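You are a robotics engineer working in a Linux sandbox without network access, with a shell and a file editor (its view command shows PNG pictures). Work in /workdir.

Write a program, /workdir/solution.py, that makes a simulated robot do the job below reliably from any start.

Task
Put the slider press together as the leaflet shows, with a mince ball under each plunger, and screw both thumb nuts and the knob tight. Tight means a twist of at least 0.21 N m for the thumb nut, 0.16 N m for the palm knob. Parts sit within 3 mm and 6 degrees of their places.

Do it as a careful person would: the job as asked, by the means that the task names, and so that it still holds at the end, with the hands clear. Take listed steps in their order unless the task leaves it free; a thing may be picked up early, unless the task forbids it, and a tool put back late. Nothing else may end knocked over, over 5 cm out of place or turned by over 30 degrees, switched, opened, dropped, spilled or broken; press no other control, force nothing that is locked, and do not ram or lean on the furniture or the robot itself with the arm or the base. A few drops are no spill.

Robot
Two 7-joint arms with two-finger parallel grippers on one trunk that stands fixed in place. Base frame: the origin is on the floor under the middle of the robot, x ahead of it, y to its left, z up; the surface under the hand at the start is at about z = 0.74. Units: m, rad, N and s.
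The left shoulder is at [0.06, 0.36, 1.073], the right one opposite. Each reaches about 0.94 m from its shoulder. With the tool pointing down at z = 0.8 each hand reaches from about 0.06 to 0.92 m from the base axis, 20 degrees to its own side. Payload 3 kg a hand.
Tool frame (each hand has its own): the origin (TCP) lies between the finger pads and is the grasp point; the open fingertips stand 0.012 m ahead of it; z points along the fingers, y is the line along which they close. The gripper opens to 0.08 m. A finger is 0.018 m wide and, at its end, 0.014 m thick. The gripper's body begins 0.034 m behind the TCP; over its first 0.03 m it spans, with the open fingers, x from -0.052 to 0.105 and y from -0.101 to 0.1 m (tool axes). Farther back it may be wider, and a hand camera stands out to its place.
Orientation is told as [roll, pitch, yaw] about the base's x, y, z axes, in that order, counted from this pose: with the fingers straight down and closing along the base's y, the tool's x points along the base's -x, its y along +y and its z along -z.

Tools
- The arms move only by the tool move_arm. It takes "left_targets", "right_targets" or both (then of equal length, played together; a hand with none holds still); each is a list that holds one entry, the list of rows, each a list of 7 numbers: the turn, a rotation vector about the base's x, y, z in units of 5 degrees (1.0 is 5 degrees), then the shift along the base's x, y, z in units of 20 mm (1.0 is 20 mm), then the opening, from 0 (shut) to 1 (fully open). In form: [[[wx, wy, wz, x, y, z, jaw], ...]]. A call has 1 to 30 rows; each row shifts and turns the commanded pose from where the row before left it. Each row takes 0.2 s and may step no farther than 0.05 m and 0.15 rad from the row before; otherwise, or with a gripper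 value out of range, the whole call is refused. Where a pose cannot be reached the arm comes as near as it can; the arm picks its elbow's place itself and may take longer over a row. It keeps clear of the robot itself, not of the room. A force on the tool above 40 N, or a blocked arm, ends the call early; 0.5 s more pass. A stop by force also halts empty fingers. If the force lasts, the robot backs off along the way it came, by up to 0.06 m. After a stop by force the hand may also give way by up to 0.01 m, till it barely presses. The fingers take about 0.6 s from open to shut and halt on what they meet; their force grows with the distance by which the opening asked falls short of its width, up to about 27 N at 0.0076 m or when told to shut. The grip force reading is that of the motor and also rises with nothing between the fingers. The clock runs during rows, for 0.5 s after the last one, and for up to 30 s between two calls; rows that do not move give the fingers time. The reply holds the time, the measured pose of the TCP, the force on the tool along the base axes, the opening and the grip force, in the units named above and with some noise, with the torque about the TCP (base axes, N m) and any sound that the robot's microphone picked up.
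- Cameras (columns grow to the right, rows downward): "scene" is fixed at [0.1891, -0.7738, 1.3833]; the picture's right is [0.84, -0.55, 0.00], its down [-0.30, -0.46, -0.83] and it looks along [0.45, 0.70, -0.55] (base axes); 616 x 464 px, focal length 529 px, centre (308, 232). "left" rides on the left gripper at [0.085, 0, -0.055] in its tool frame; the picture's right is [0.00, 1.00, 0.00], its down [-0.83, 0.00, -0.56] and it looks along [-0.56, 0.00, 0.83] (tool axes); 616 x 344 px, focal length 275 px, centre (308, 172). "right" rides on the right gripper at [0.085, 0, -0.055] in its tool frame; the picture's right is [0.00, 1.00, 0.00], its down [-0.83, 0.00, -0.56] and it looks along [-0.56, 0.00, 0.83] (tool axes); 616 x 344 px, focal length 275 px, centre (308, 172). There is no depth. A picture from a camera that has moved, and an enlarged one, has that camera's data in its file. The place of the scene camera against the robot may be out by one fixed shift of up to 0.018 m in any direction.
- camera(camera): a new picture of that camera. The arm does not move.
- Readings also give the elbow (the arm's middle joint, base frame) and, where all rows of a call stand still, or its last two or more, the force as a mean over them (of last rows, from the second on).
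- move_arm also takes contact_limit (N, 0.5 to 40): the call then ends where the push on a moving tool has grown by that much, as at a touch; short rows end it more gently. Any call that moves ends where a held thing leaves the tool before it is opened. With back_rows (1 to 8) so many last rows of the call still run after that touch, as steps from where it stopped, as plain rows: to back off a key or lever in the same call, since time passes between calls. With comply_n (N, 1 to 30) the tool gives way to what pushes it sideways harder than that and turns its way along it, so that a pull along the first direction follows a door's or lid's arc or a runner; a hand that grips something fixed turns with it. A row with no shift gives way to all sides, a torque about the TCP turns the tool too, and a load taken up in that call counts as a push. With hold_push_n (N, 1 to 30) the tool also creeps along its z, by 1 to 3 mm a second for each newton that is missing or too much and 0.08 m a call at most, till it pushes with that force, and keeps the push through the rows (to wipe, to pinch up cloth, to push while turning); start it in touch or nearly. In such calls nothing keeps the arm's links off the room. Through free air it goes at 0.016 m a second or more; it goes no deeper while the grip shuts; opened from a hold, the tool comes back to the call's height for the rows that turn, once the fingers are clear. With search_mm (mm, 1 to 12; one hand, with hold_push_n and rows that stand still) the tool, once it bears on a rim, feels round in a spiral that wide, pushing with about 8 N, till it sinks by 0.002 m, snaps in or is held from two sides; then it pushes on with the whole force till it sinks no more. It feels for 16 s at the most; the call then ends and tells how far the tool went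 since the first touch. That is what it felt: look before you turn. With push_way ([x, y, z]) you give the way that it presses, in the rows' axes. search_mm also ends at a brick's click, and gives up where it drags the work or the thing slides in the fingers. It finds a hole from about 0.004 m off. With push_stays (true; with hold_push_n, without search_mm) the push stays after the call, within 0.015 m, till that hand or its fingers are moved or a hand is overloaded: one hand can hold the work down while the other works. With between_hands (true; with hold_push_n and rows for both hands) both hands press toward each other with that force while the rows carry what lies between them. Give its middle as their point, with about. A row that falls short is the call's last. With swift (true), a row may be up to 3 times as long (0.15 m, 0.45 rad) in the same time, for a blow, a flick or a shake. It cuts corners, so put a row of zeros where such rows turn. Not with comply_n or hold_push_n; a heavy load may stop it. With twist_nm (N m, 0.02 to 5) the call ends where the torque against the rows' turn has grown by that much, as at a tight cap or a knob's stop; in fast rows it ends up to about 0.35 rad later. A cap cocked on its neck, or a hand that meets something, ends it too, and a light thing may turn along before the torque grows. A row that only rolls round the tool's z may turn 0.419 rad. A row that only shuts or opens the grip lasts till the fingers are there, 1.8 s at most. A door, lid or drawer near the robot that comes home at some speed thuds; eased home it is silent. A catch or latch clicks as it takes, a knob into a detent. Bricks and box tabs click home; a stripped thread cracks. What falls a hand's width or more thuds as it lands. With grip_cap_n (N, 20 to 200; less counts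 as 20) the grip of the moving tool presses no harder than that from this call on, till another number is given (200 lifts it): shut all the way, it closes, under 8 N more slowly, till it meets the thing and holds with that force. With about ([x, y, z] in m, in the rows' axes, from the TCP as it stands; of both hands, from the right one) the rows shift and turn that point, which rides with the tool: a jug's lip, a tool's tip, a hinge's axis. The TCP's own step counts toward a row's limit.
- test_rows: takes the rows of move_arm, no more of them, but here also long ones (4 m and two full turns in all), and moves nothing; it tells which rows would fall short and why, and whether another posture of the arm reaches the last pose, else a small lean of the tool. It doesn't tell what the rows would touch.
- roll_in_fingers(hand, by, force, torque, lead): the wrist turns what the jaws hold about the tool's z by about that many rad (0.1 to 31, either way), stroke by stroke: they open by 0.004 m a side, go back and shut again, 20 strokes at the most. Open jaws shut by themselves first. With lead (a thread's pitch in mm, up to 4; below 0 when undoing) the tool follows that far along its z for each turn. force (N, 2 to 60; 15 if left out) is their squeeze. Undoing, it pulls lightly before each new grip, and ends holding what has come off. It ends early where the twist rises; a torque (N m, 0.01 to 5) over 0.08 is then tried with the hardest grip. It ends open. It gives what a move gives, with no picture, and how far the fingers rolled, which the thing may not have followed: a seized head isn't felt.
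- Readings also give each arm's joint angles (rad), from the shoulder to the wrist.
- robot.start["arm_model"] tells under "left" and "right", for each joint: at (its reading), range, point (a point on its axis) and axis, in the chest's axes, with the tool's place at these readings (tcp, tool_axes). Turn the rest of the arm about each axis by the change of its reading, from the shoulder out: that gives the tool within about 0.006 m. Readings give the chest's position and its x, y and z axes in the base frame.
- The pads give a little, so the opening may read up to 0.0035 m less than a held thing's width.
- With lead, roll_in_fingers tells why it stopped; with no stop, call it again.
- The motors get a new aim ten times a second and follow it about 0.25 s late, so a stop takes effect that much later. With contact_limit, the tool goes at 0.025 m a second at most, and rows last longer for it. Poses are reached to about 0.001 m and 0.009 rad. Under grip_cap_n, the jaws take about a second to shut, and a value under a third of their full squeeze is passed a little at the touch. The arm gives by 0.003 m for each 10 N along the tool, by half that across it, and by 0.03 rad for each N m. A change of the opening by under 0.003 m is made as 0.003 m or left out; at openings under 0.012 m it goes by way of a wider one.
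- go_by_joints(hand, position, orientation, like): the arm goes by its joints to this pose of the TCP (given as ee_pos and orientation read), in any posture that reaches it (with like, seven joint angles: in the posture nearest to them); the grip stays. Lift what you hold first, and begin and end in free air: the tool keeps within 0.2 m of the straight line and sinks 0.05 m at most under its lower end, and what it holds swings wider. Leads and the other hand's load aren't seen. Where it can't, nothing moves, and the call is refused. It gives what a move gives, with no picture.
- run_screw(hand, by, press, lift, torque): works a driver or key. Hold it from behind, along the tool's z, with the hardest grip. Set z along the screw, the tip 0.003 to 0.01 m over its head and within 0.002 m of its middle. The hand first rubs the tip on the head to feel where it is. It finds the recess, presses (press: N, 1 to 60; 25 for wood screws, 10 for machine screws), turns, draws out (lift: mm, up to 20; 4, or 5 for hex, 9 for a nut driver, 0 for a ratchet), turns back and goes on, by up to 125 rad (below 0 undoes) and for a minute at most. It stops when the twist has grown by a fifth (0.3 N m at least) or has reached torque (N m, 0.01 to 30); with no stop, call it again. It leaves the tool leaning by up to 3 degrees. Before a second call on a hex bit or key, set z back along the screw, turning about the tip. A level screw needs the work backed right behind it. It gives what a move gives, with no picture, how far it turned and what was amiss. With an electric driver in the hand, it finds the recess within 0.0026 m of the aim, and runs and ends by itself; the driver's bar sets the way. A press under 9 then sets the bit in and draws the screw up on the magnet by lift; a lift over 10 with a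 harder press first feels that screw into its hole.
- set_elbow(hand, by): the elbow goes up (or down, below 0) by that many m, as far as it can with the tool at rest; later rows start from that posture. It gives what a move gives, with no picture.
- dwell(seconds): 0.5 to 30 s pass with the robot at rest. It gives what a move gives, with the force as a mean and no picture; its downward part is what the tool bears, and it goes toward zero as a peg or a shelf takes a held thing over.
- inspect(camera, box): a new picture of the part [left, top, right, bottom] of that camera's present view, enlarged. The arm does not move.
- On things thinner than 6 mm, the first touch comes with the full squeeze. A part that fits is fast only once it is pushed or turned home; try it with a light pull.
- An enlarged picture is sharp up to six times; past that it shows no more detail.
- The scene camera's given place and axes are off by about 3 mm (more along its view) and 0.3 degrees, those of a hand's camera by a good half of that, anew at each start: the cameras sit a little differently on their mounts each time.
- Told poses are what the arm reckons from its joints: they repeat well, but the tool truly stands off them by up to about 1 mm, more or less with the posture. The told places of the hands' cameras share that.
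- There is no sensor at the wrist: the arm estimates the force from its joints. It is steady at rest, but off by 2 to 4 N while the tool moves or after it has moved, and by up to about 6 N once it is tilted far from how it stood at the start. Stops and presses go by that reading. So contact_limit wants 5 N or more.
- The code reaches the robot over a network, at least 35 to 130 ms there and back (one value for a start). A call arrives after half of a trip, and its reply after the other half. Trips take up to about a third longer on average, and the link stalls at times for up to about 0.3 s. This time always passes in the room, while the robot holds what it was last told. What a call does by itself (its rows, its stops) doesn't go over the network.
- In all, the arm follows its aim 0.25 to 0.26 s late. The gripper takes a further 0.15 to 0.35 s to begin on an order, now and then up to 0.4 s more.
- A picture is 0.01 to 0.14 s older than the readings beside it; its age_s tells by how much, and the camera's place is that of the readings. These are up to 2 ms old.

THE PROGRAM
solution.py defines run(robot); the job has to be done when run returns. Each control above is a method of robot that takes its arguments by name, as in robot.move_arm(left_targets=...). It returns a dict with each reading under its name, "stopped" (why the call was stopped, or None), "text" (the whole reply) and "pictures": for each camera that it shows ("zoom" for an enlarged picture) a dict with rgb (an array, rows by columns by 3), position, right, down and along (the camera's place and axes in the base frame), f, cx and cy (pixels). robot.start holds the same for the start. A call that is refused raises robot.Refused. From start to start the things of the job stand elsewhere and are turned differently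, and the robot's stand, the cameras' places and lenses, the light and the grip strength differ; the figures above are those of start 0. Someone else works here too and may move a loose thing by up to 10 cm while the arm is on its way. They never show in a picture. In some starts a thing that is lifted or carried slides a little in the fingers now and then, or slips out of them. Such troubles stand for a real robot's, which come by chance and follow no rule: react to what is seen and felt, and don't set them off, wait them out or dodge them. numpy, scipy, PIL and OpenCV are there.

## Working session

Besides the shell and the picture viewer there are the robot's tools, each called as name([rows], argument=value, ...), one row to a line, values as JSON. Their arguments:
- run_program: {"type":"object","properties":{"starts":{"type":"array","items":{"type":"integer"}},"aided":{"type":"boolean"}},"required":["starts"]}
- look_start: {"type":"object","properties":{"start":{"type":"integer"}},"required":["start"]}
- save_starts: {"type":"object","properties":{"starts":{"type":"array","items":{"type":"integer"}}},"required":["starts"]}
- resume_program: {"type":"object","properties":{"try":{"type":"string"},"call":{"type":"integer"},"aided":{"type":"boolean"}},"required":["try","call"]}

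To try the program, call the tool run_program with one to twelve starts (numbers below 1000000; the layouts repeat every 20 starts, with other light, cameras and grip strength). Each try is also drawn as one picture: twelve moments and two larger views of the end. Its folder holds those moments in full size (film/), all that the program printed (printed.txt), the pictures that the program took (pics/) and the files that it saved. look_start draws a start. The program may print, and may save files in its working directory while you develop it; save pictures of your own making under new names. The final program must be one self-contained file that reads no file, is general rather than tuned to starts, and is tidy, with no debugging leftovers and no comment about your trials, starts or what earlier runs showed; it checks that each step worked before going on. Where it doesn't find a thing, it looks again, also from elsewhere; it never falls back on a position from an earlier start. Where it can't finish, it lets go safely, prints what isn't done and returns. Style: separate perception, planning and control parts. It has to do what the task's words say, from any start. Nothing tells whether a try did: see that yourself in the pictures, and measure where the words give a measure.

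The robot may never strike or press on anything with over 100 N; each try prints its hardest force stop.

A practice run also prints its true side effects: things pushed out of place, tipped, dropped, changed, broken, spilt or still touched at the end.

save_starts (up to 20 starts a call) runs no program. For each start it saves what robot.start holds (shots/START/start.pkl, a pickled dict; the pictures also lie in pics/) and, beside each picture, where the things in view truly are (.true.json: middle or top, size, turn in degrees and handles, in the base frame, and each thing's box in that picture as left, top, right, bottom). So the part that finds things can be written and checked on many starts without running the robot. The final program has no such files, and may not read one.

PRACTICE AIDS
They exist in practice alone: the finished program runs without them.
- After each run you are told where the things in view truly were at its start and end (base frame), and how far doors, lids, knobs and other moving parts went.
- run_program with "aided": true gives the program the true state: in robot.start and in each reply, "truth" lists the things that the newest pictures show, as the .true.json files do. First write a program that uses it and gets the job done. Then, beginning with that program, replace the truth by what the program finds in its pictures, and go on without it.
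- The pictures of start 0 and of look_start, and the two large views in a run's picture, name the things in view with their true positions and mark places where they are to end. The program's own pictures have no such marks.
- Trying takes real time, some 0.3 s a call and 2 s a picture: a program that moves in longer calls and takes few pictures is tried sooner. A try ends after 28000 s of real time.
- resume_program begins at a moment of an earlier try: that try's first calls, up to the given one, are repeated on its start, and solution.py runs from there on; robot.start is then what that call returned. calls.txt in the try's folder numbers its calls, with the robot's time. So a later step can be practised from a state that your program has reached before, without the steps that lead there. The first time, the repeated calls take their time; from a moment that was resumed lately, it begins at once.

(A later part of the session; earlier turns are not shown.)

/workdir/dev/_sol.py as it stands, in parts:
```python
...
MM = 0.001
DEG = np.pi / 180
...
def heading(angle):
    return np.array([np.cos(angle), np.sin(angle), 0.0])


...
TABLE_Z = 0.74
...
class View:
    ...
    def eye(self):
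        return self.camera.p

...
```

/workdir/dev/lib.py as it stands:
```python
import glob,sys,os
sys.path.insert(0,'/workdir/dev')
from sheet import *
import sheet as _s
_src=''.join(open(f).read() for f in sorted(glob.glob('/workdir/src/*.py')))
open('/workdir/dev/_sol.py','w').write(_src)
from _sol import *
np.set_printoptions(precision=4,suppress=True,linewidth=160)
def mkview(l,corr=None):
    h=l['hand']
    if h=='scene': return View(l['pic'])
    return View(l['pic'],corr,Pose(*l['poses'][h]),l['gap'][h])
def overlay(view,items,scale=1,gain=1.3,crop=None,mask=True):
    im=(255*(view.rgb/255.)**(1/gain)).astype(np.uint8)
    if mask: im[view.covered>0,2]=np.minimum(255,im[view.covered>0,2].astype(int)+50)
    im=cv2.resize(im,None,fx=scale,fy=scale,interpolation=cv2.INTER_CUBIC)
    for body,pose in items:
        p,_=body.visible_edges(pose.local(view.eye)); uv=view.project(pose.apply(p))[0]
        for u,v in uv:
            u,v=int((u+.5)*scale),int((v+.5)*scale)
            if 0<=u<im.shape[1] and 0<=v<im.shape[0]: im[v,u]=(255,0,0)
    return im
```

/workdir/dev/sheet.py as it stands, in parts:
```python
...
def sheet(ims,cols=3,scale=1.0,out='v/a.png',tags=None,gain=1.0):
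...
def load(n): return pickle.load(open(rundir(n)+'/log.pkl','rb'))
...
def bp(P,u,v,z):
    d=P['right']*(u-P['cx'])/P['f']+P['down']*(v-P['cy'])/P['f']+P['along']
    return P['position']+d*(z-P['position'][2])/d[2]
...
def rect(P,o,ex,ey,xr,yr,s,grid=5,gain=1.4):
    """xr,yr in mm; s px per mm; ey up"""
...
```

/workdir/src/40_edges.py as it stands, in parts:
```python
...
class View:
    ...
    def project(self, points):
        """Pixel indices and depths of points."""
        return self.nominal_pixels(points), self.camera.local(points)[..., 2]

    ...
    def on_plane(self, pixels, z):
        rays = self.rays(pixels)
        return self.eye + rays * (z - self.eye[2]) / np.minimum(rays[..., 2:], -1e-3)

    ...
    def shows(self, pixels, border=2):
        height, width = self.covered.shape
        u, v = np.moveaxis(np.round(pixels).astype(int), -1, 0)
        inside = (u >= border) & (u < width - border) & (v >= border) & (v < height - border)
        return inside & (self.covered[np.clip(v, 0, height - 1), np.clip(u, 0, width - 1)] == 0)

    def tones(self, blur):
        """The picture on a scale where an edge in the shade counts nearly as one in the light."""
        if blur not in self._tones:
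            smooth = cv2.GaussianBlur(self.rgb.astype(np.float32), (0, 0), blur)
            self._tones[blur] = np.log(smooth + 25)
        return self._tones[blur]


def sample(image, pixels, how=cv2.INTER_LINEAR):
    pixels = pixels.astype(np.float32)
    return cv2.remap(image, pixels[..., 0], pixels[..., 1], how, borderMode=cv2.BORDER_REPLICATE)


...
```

View /workdir/v/a.png

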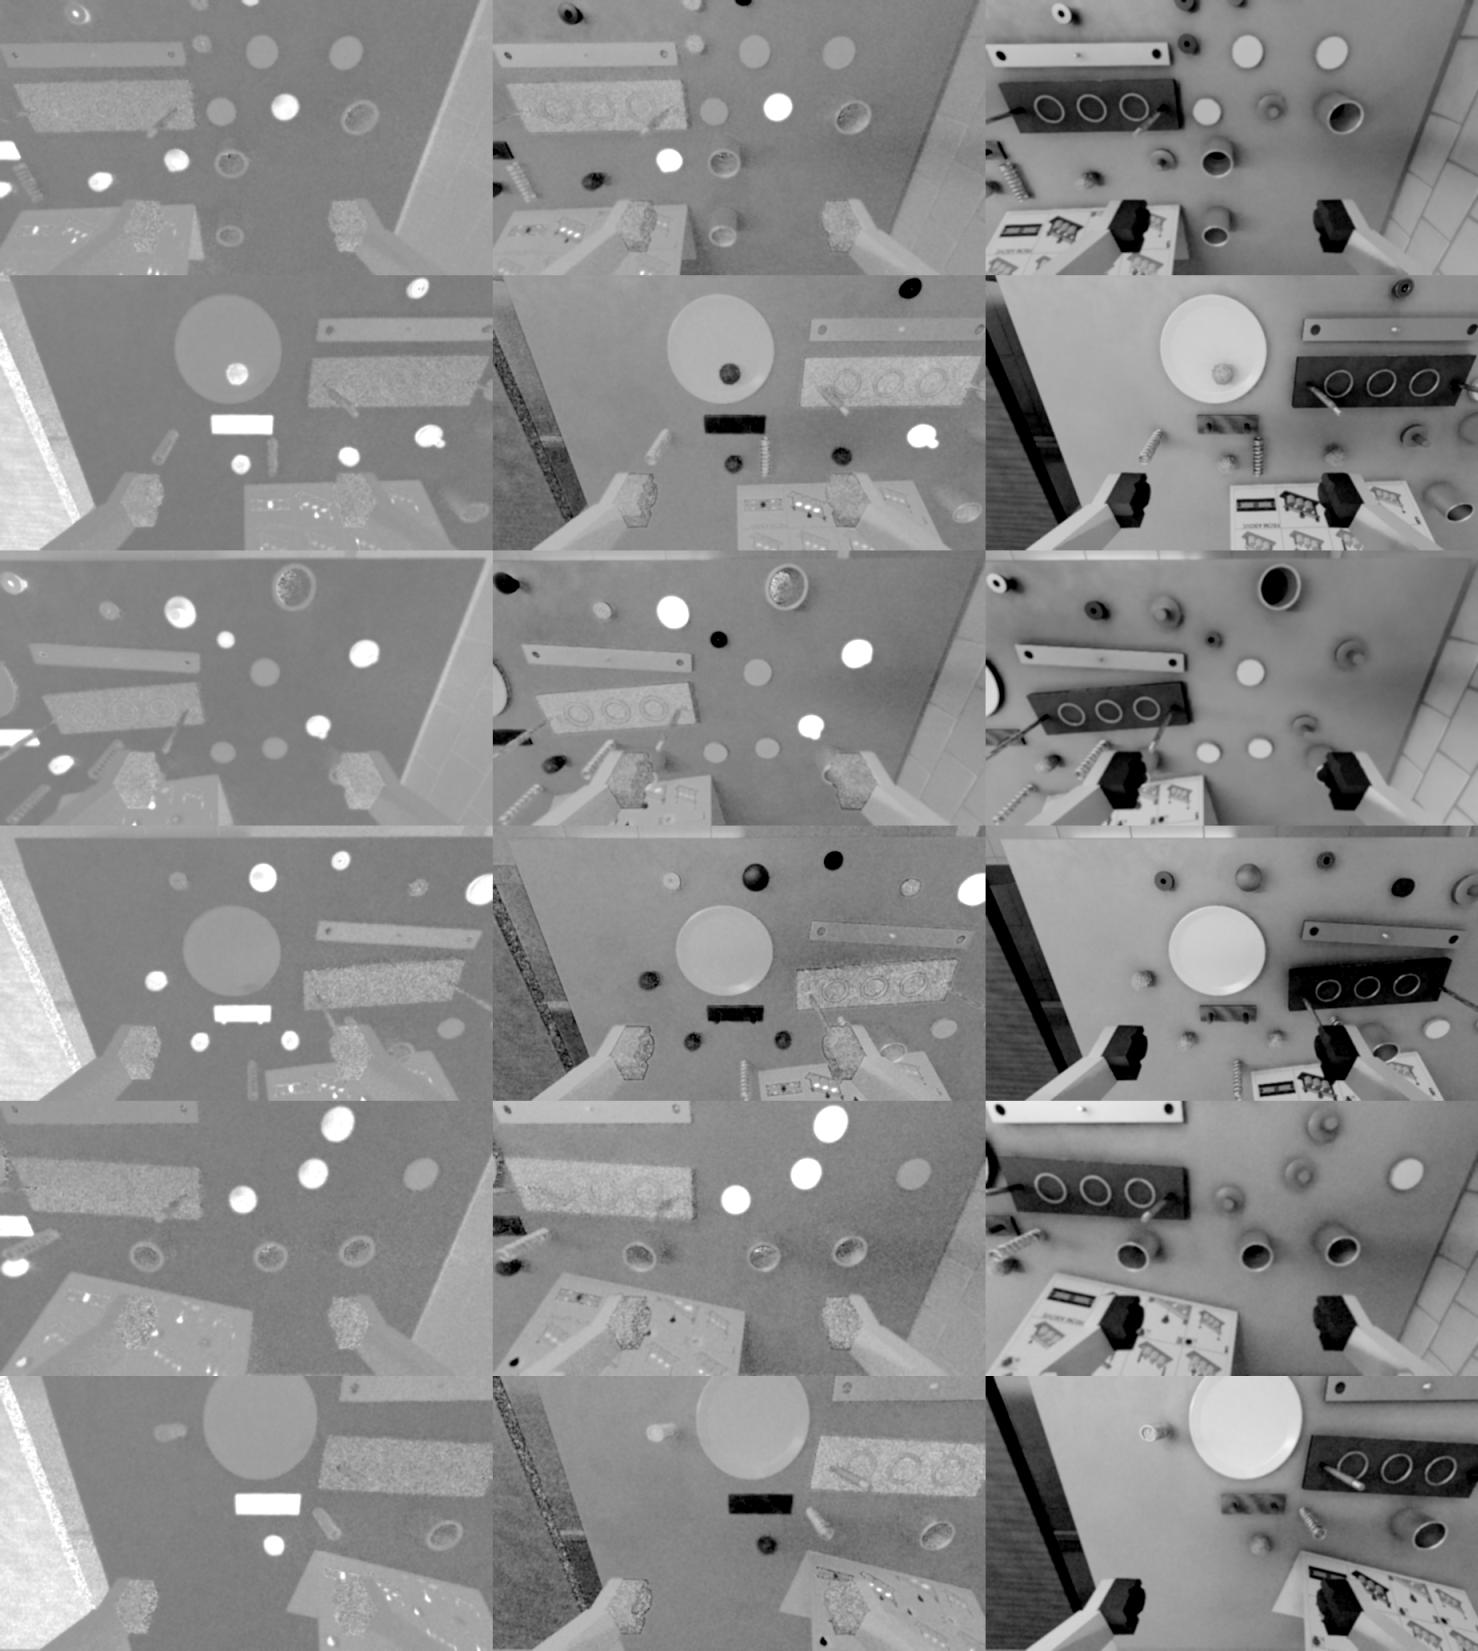

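```bash
cd /workdir
cat > src/50_survey.py <<'E'

# ======================================================================================
# Perception: colours, and a map of the table from several pictures
# ======================================================================================

# ln(red / green) and ln(blue / green), less the same for the table's green.
TINTS = {"green": (0.0, 0.0), "grey": (0.13, 0.15), "purple": (0.5, 0.85),
         "meat": (0.5, -0.27), "brass": (0.42, -1.0), "wood": (0.72, -0.62)}


class Colours:
    """A picture's pixels sorted by material; the table sets the scale for colour and light."""

    def __init__(self, view):
        self.view = view
        logs = np.log(cv2.GaussianBlur(view.rgb.astype(np.float32), (0, 0), 0.9) + 4)
        logs -= self._table_colour(logs)
        tint = logs[..., [0, 2]] - logs[..., 1:2]
        nearest = np.argmin([np.sum((tint - t) ** 2, -1) for t in np.float32(list(TINTS.values()))], 0)
        self.layers = {name: nearest == i for i, name in enumerate(TINTS)}
        green, grey = self.layers["green"], self.layers["grey"]
        light = logs.mean(-1)
        light -= self._spread(light, green & (view.covered == 0))
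        sharp = view.tones(0.6).mean(-1)
        slope = np.hypot(cv2.Sobel(sharp, -1, 1, 0), cv2.Sobel(sharp, -1, 0, 1)) / 8
        self.layers.update(white=grey & (light > 0.3), black=(grey | green) & (light < -0.55),
                           steel=grey & (light > -0.5), warm=self.layers["meat"] | self.layers["wood"],
                           light=light, busy=np.clip(slope / 0.08, 0, 1) * (grey | green))

    def _table_colour(self, logs):
        height, width = logs.shape[:2]
        pixels = np.stack(np.meshgrid(np.arange(0, width, 3), np.arange(0, height, 3)), -1).reshape(-1, 2)
        x, y, _ = self.view.on_plane(pixels, TABLE_Z).T
        pixels = pixels[(x > 0.28) & (x < 0.95) & (np.abs(y) < 0.6) & self.view.shows(pixels)]
        colours = logs[pixels[:, 1], pixels[:, 0]] if len(pixels) > 50 else logs.reshape(-1, 3)
        greenness = colours[:, 1] - 0.8 * colours[:, 0] - 0.2 * colours[:, 2]
        return np.median(colours[greenness > np.percentile(greenness, 60)], 0)

    @staticmethod
    def _spread(values, where):
        """The values' broad mean over the chosen pixels, round each pixel."""
        size = values.shape[::-1]
        small = [cv2.resize(np.float32(m), (size[0] // 8, size[1] // 8), interpolation=cv2.INTER_AREA)
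                 for m in (values * where, where)]
        total, weight = (cv2.GaussianBlur(m, (0, 0), 4) for m in small)
        return cv2.resize(total / (weight + 0.01), size)


def kernel(inner, outer, cell):
    """Averages over a ring."""
    line = np.arange(-np.ceil(outer / cell), np.ceil(outer / cell) + 1) * cell
    radius = np.hypot(*np.meshgrid(line, line))
    ring = np.clip((outer - radius) / cell + 0.5, 0, 1) * np.clip((radius - inner) / cell + 0.5 + (inner == 0), 0, 1)
    return np.float32(ring / ring.sum())


def bar_kernel(length, width, yaw, cell, size):
    line = np.arange(-np.ceil(size / cell), np.ceil(size / cell) + 1) * cell
    x, y = np.meshgrid(line, line, indexing="ij")
    along, across = x * np.cos(yaw) + y * np.sin(yaw), y * np.cos(yaw) - x * np.sin(yaw)
    return np.float32(np.clip((length / 2 - np.abs(along)) / cell + 0.5, 0, 1)
                      * np.clip((width / 2 - np.abs(across)) / cell + 0.5, 0, 1))


class TableMap:
    """What the pictures show at each spot of a level plane, averaged over the pictures."""
    CELL = 2 * MM

    def __init__(self, views, low=(0.14, -0.80), high=(1.10, 0.76)):
        self.colours = [Colours(view) for view in views]
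        self.low = np.array(low)
        lines = [np.arange(a, b, self.CELL) for a, b in zip(low, high)]
        self.xy = np.stack(np.meshgrid(*lines, indexing="ij"), -1)
        self._plane = (None, None)

    def _sight(self, height):
        if self._plane[0] != height:
            points = np.dstack([self.xy, np.full(self.xy.shape[:2], TABLE_Z + height)])
            sights = []
            for colours in self.colours:
                view = colours.view
                pixels, depths = view.project(points)
                steep = (view.eye[2] - TABLE_Z - height) / np.linalg.norm(points - view.eye, axis=-1)
                sights.append((np.float32(pixels), np.float32(view.shows(pixels) * (depths > 0.05) * steep ** 3)))
            self._plane = (height, sights)
        return self._plane[1]

    def layer(self, name, height):
        sights = self._sight(height)
        total = sum(sample(np.float32(c.layers[name]), pixels) * weight
                    for c, (pixels, weight) in zip(self.colours, sights))
        return total / (sum(weight for _, weight in sights) + 0.01)

    def ring_mean(self, layer, inner, outer):
        return cv2.filter2D(layer, -1, kernel(inner * MM, outer * MM, self.CELL))

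    def spot(self, name, height, inside, outside):
        """High where a round patch of the material lies with none of it around (sizes in mm)."""
        layer = self.layer(name, height * MM)
        return self.ring_mean(layer, *inside) - self.ring_mean(layer, *outside)

    def strip(self, layer, length, width, rim, step=6 * DEG):
        """The same for a rectangle in any direction; returns the scores and the directions."""
        best, yaws = np.full(layer.shape, -9, np.float32), np.zeros(layer.shape)
        size = np.hypot(length, width) / 2 + 2 * rim
        for yaw in np.arange(-np.pi / 2, np.pi / 2, step):
            inner = bar_kernel(length, width, yaw, self.CELL, size)
            outer = bar_kernel(length + 2 * rim, width + 2 * rim, yaw, self.CELL, size) - inner
            score = cv2.filter2D(layer, -1, inner / inner.sum() - outer / outer.sum())
            yaws[score > best] = yaw
            best = np.maximum(best, score)
        return best, yaws

    def peaks(self, score, least, apart, count):
        """The best spots as (x, y, score, cell), no two nearer than apart."""
        score, found = score.copy(), []
        while len(found) < count and score.max() > least:
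            cell = np.unravel_index(np.argmax(score), score.shape)
            found.append((*self.xy[cell], float(score[cell]), cell))
            score[np.linalg.norm(self.xy - self.xy[cell], axis=-1) < apart] = -9
        return found

E
cat > dev/sv1.py <<'E'
from lib import *
import time
for s in eval(sys.argv[1]):
    L=load(f'5:{s}'); t0=time.time()
    M=TableMap([mkview(l) for l in L if l['tag']=='survey'])
    sc={}
    sc['disc']=M.spot('white',12,(0,24),(30,38))
    sc['plunger']=M.spot('purple',12,(0,24),(31,38))
    sc['ball']=M.spot('meat',22,(0,18),(28,36))
    sc['knob']=M.spot('wood',30,(0,19),(30,38))
    sc['bush']=M.spot('brass',21,(5,13),(19,25))
    sc['nut']=M.spot('black',17,(0,15),(21,28))
    st=M.layer('steel',0.066); li=M.layer('light',0.066)
    sc['ring']=np.minimum(M.ring_mean(st,27.5,29.5)-M.ring_mean(st,33,37),(M.ring_mean(li,27.5,29.5)-M.ring_mean(li,18,24))*1.5)
    sc['base'],yb=M.strip(M.layer('black',0.016),0.32,0.1,0.015)
    sc['bar'],yr=M.strip(M.layer('steel',0.014),0.31,0.036,0.012,3*DEG)
    print(s,round(time.time()-t0,1),' '.join(k+str([round(p[2],2) for p in M.peaks(v,0.05,0.2 if k in('bar','base') else 0.04,{'knob':2,'bush':3,'nut':3,'base':2,'bar':2}.get(k,4))]).replace(' ','') for k,v in sc.items()))
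ims=[np.clip(np.dstack([M.layer(n,z) for n in ns])*255,0,255).astype(np.uint8)[::-1,::-1] for ns,z in [(('warm','green','steel'),0.0),(('busy','black','white'),0.012),(('busy','busy','steel'),0.05),(('busy','green','steel'),0.09)]]
sheet(ims,2,1.1)
E
python3 dev/sv1.py "[0,1,2,3,4,5,6,8,9,10,11,7]"
```

```text
0 4.4 disc[1.0,0.99,0.99,0.62] plunger[0.94,0.92,0.86,0.11] ball[0.9,0.82,0.73,0.71] knob[0.59,0.58] bush[0.83,0.82,0.1] nut[0.83,0.82,0.6] ring[0.8,0.79,0.66,0.17] base[0.68,0.64] bar[0.82,0.45]
1 4.5 disc[0.99,0.99,0.99,0.57] plunger[0.96,0.95,0.92,0.11] ball[0.97,0.9,0.9,0.72] knob[0.41,0.36] bush[0.83,0.8,0.21] nut[0.79,0.77,0.6] ring[0.85,0.83,0.81,0.2] base[0.56,0.17] bar[0.81,0.56]
2 4.3 disc[1.0,0.99,0.93,0.52] plunger[0.96,0.94,0.94,0.06] ball[0.92,0.82,0.79,0.62] knob[0.54,0.45] bush[0.82,0.77,0.09] nut[0.87,0.85,0.76] ring[0.93,0.88,0.87,0.19] base[0.62,0.23] bar[0.8,0.52]
3 4.3 disc[0.99,0.99,0.99,0.72] plunger[0.98,0.96,0.92,0.06] ball[0.93,0.89,0.89,0.64] knob[0.47,0.47] bush[0.86,0.79,0.11] nut[0.89,0.68,0.63] ring[0.92,0.87,0.87,0.18] base[0.63,0.41] bar[0.81,0.45]
4 4.1 disc[0.99,0.99,0.98,0.54] plunger[0.97,0.97,0.94,0.08] ball[0.86,0.82,0.76,0.65] knob[0.57,0.54] bush[0.86,0.7] nut[0.92,0.89,0.7] ring[0.84,0.8,0.73,0.17] base[0.65,0.2] bar[0.85,0.43]
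5 4.2 disc[0.99,0.97,0.97,0.58] plunger[0.93,0.93,0.87,0.18] ball[0.88,0.84,0.76,0.59] knob[0.57,0.44] bush[0.76,0.71,0.12] nut[0.8,0.76,0.72] ring[0.82,0.69,0.6,0.18] base[0.69,0.43] bar[0.84,0.44]
6 4.3 disc[0.99,0.99,0.99,0.67] plunger[0.99,0.98,0.96,0.07] ball[0.88,0.87,0.8,0.56] knob[0.54,0.44] bush[0.91,0.75] nut[0.87,0.75,0.64] ring[0.94,0.89,0.62,0.19] base[0.61,0.46] bar[0.83,0.47]
8 4.1 disc[0.99,0.99,0.99,0.59] plunger[0.99,0.98,0.95,0.17] ball[0.96,0.85,0.78,0.68] knob[0.56,0.51] bush[0.94,0.92,0.1] nut[0.88,0.86,0.67] ring[0.91,0.89,0.83,0.15] base[0.65,0.53] bar[0.83,0.48]
9 4.4 disc[1.0,0.99,0.99,0.73] plunger[0.97,0.97,0.94,0.06] ball[0.86,0.82,0.75,0.66] knob[0.54,0.46] bush[0.85,0.83,0.08] nut[0.84,0.82,0.61] ring[0.9,0.89,0.8,0.24] base[0.58,0.42] bar[0.84,0.55]
10 4.3 disc[1.0,0.98,0.97,0.74] plunger[0.98,0.97,0.97] ball[0.89,0.83,0.79,0.63] knob[0.51,0.5] bush[0.87,0.85,0.07] nut[0.77,0.77,0.64] ring[0.87,0.79,0.76,0.18] base[0.58,0.57] bar[0.81,0.49]
11 4.3 disc[0.98,0.98,0.98,0.58] plunger[0.99,0.96,0.94,0.1] ball[0.92,0.86,0.85,0.75] knob[0.57,0.52] bush[0.81,0.76,0.17] nut[0.8,0.75,0.71] ring[0.86,0.73,0.7,0.19] base[0.68,0.56] bar[0.82,0.48]
7 4.3 disc[0.99,0.99,0.98,0.65] plunger[0.98,0.98,0.97,0.07] ball[0.9,0.89,0.84,0.59] knob[0.71,0.47] bush[0.9,0.87] nut[0.83,0.81,0.66] ring[0.91,0.89,0.71,0.2] base[0.65,0.42] bar[0.84,0.43]
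```

View /workdir/v/a.png

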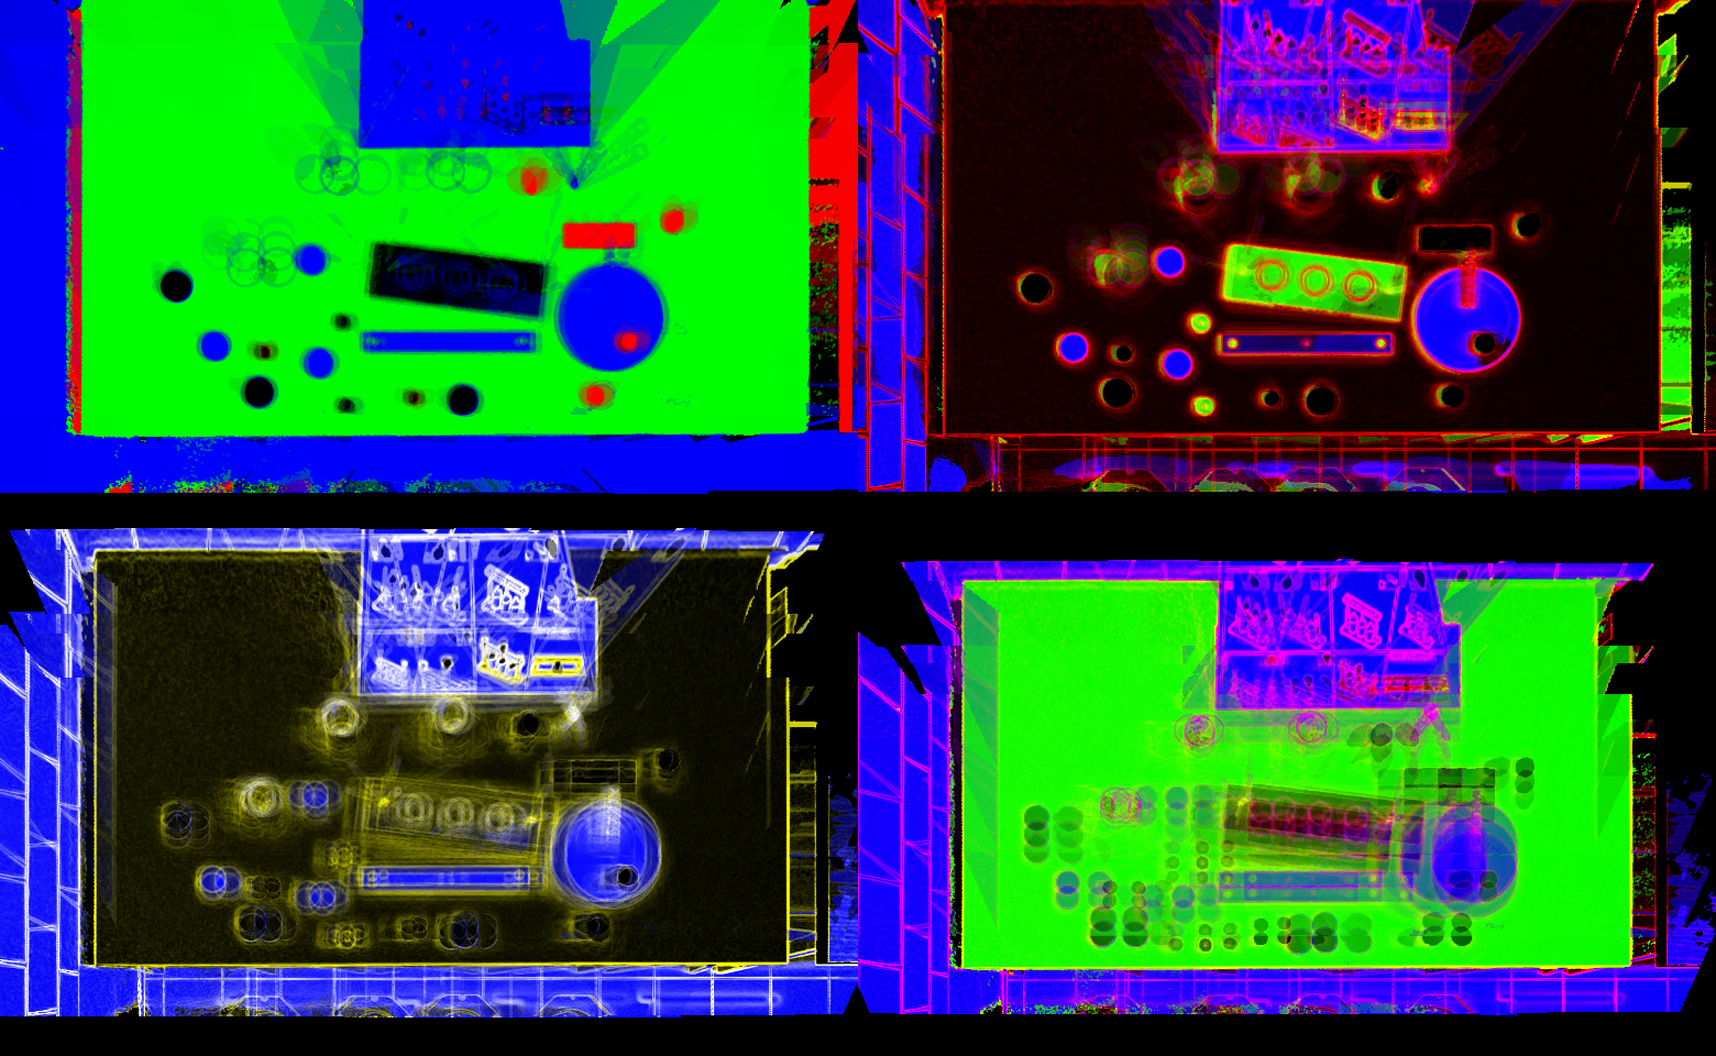

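```bash
cd /workdir
python3 - <<'E'
import sys; sys.path.insert(0,'dev')
from lib import *
L=load(4); p=L[16]['poses']['right'][0]
a=rect(L[16]['pic'],p-[0,0,0.0855],[0,0,1],[1,0,0],(-5,105),(-17,15),14,5)
ims=[a]
L=load('5:7'); V=[mkview(l) for l in L if l['tag']=='survey']
b=rect(L[12]['pic'],[0.62,-0.36,0.752],[0,-1,0],[1,0,0],(-120,120),(-110,90),3,10)
c=rect(load(3)[1]['pic'],[0.452,-0.042,0.754],heading(94*DEG),heading(4*DEG),(-170,170),(-30,30),2.4,10)
L=load(4)
d=rect(L[22]['pic'],[0.452,-0.042,0.754],heading(94*DEG),heading(4*DEG),(110,170),(-35,25),7.5,5)
m=np.zeros((1100,1560,3),np.uint8); m[:a.shape[0],:a.shape[1]]=a; m[460:460+b.shape[0],:b.shape[1]]=b; m[460:460+c.shape[0],730:730+c.shape[1]]=c; m[620:620+d.shape[0],730:730+d.shape[1]]=d
cv2.imwrite('v/a.png',m[...,::-1])
# leaflet corners from the scene cameras / hand cameras
L=load('5:7'); P=L[5]['pic']; print('leaflet foot',bp(P,298,217,0.74),bp(P,50,217,0.74))
P=L[0]['pic']; print('table left edge',bp(P,448,0,0.74),bp(P,392,328,0.74))
for s in range(12):
    L=load(f'5:{s}'); M=TableMap([mkview(l) for l in L if l['tag']=='survey']); g=M.layer('green',0)>0.5
    n,lab,st,_=cv2.connectedComponentsWithStats(np.uint8(g)); k=1+np.argmax(st[1:,4]); xy=M.xy[lab==k]; print(s,xy.min(0),xy.max(0),end=' | ')
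E
```

```text
leaflet foot [0.8284 0.1029 0.74  ] [ 0.8287 -0.3461  0.74  ]
table left edge [0.4946 0.6031 0.74  ] [1.1241 0.609  0.74  ]
0 [ 0.296 -0.786] [1.098 0.564] | 1 [ 0.26 -0.8 ] [1.082 0.52 ] | 2 [ 0.26 -0.8 ] [1.082 0.526] | 3 [ 0.328 -0.716] [1.098 0.636] | 4 [ 0.33 -0.8 ] [1.098 0.516] | 5 [ 0.302 -0.72 ] [1.098 0.618] | 6 [ 0.3   -0.626] [1.098 0.726] | 7 [ 0.302 -0.73 ] [1.098 0.638] | 8 [ 0.298 -0.8  ] [1.098 0.564] | 9 [ 0.26 -0.73] [1.084 0.62 ] | 10 [ 0.202 -0.8  ] [1.032 0.562] | 11 [ 0.254 -0.8  ] [1.082 0.57 ] | 
```

View /workdir/v/a.png

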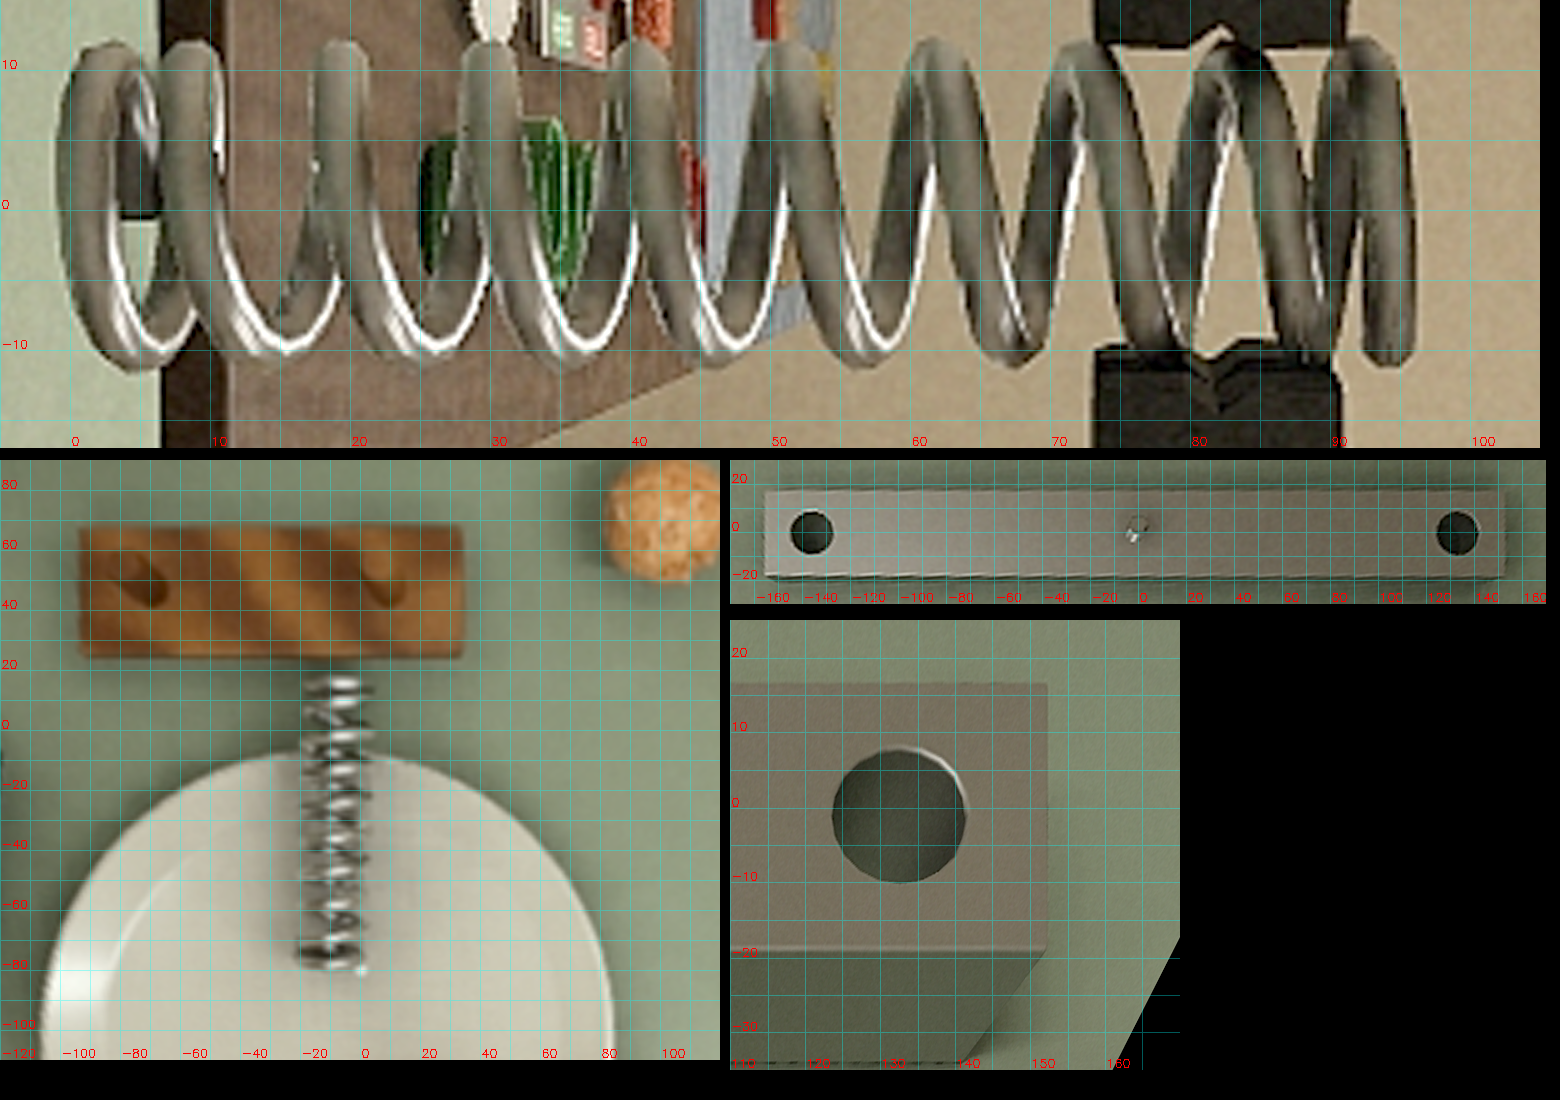

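```bash
cd /workdir; ls; ls dev src runs
```

```text
dev
pics
runs
shots
solution.py
src
start0
v
dev:
_sol.py
col.py
dims1.py
e1.py
e2.py
e3.py
lib.py
sheet.py
sv1.py
xlib.py

runs:
002_start2
003_start0
004_start0
005_start0
005_start1
005_start10
005_start11
005_start2
005_start3
005_start4
005_start5
005_start6
005_start7
005_start8
005_start9

src:
10_head.py
20_shapes.py
30_parts.py
40_edges.py
50_survey.py
```

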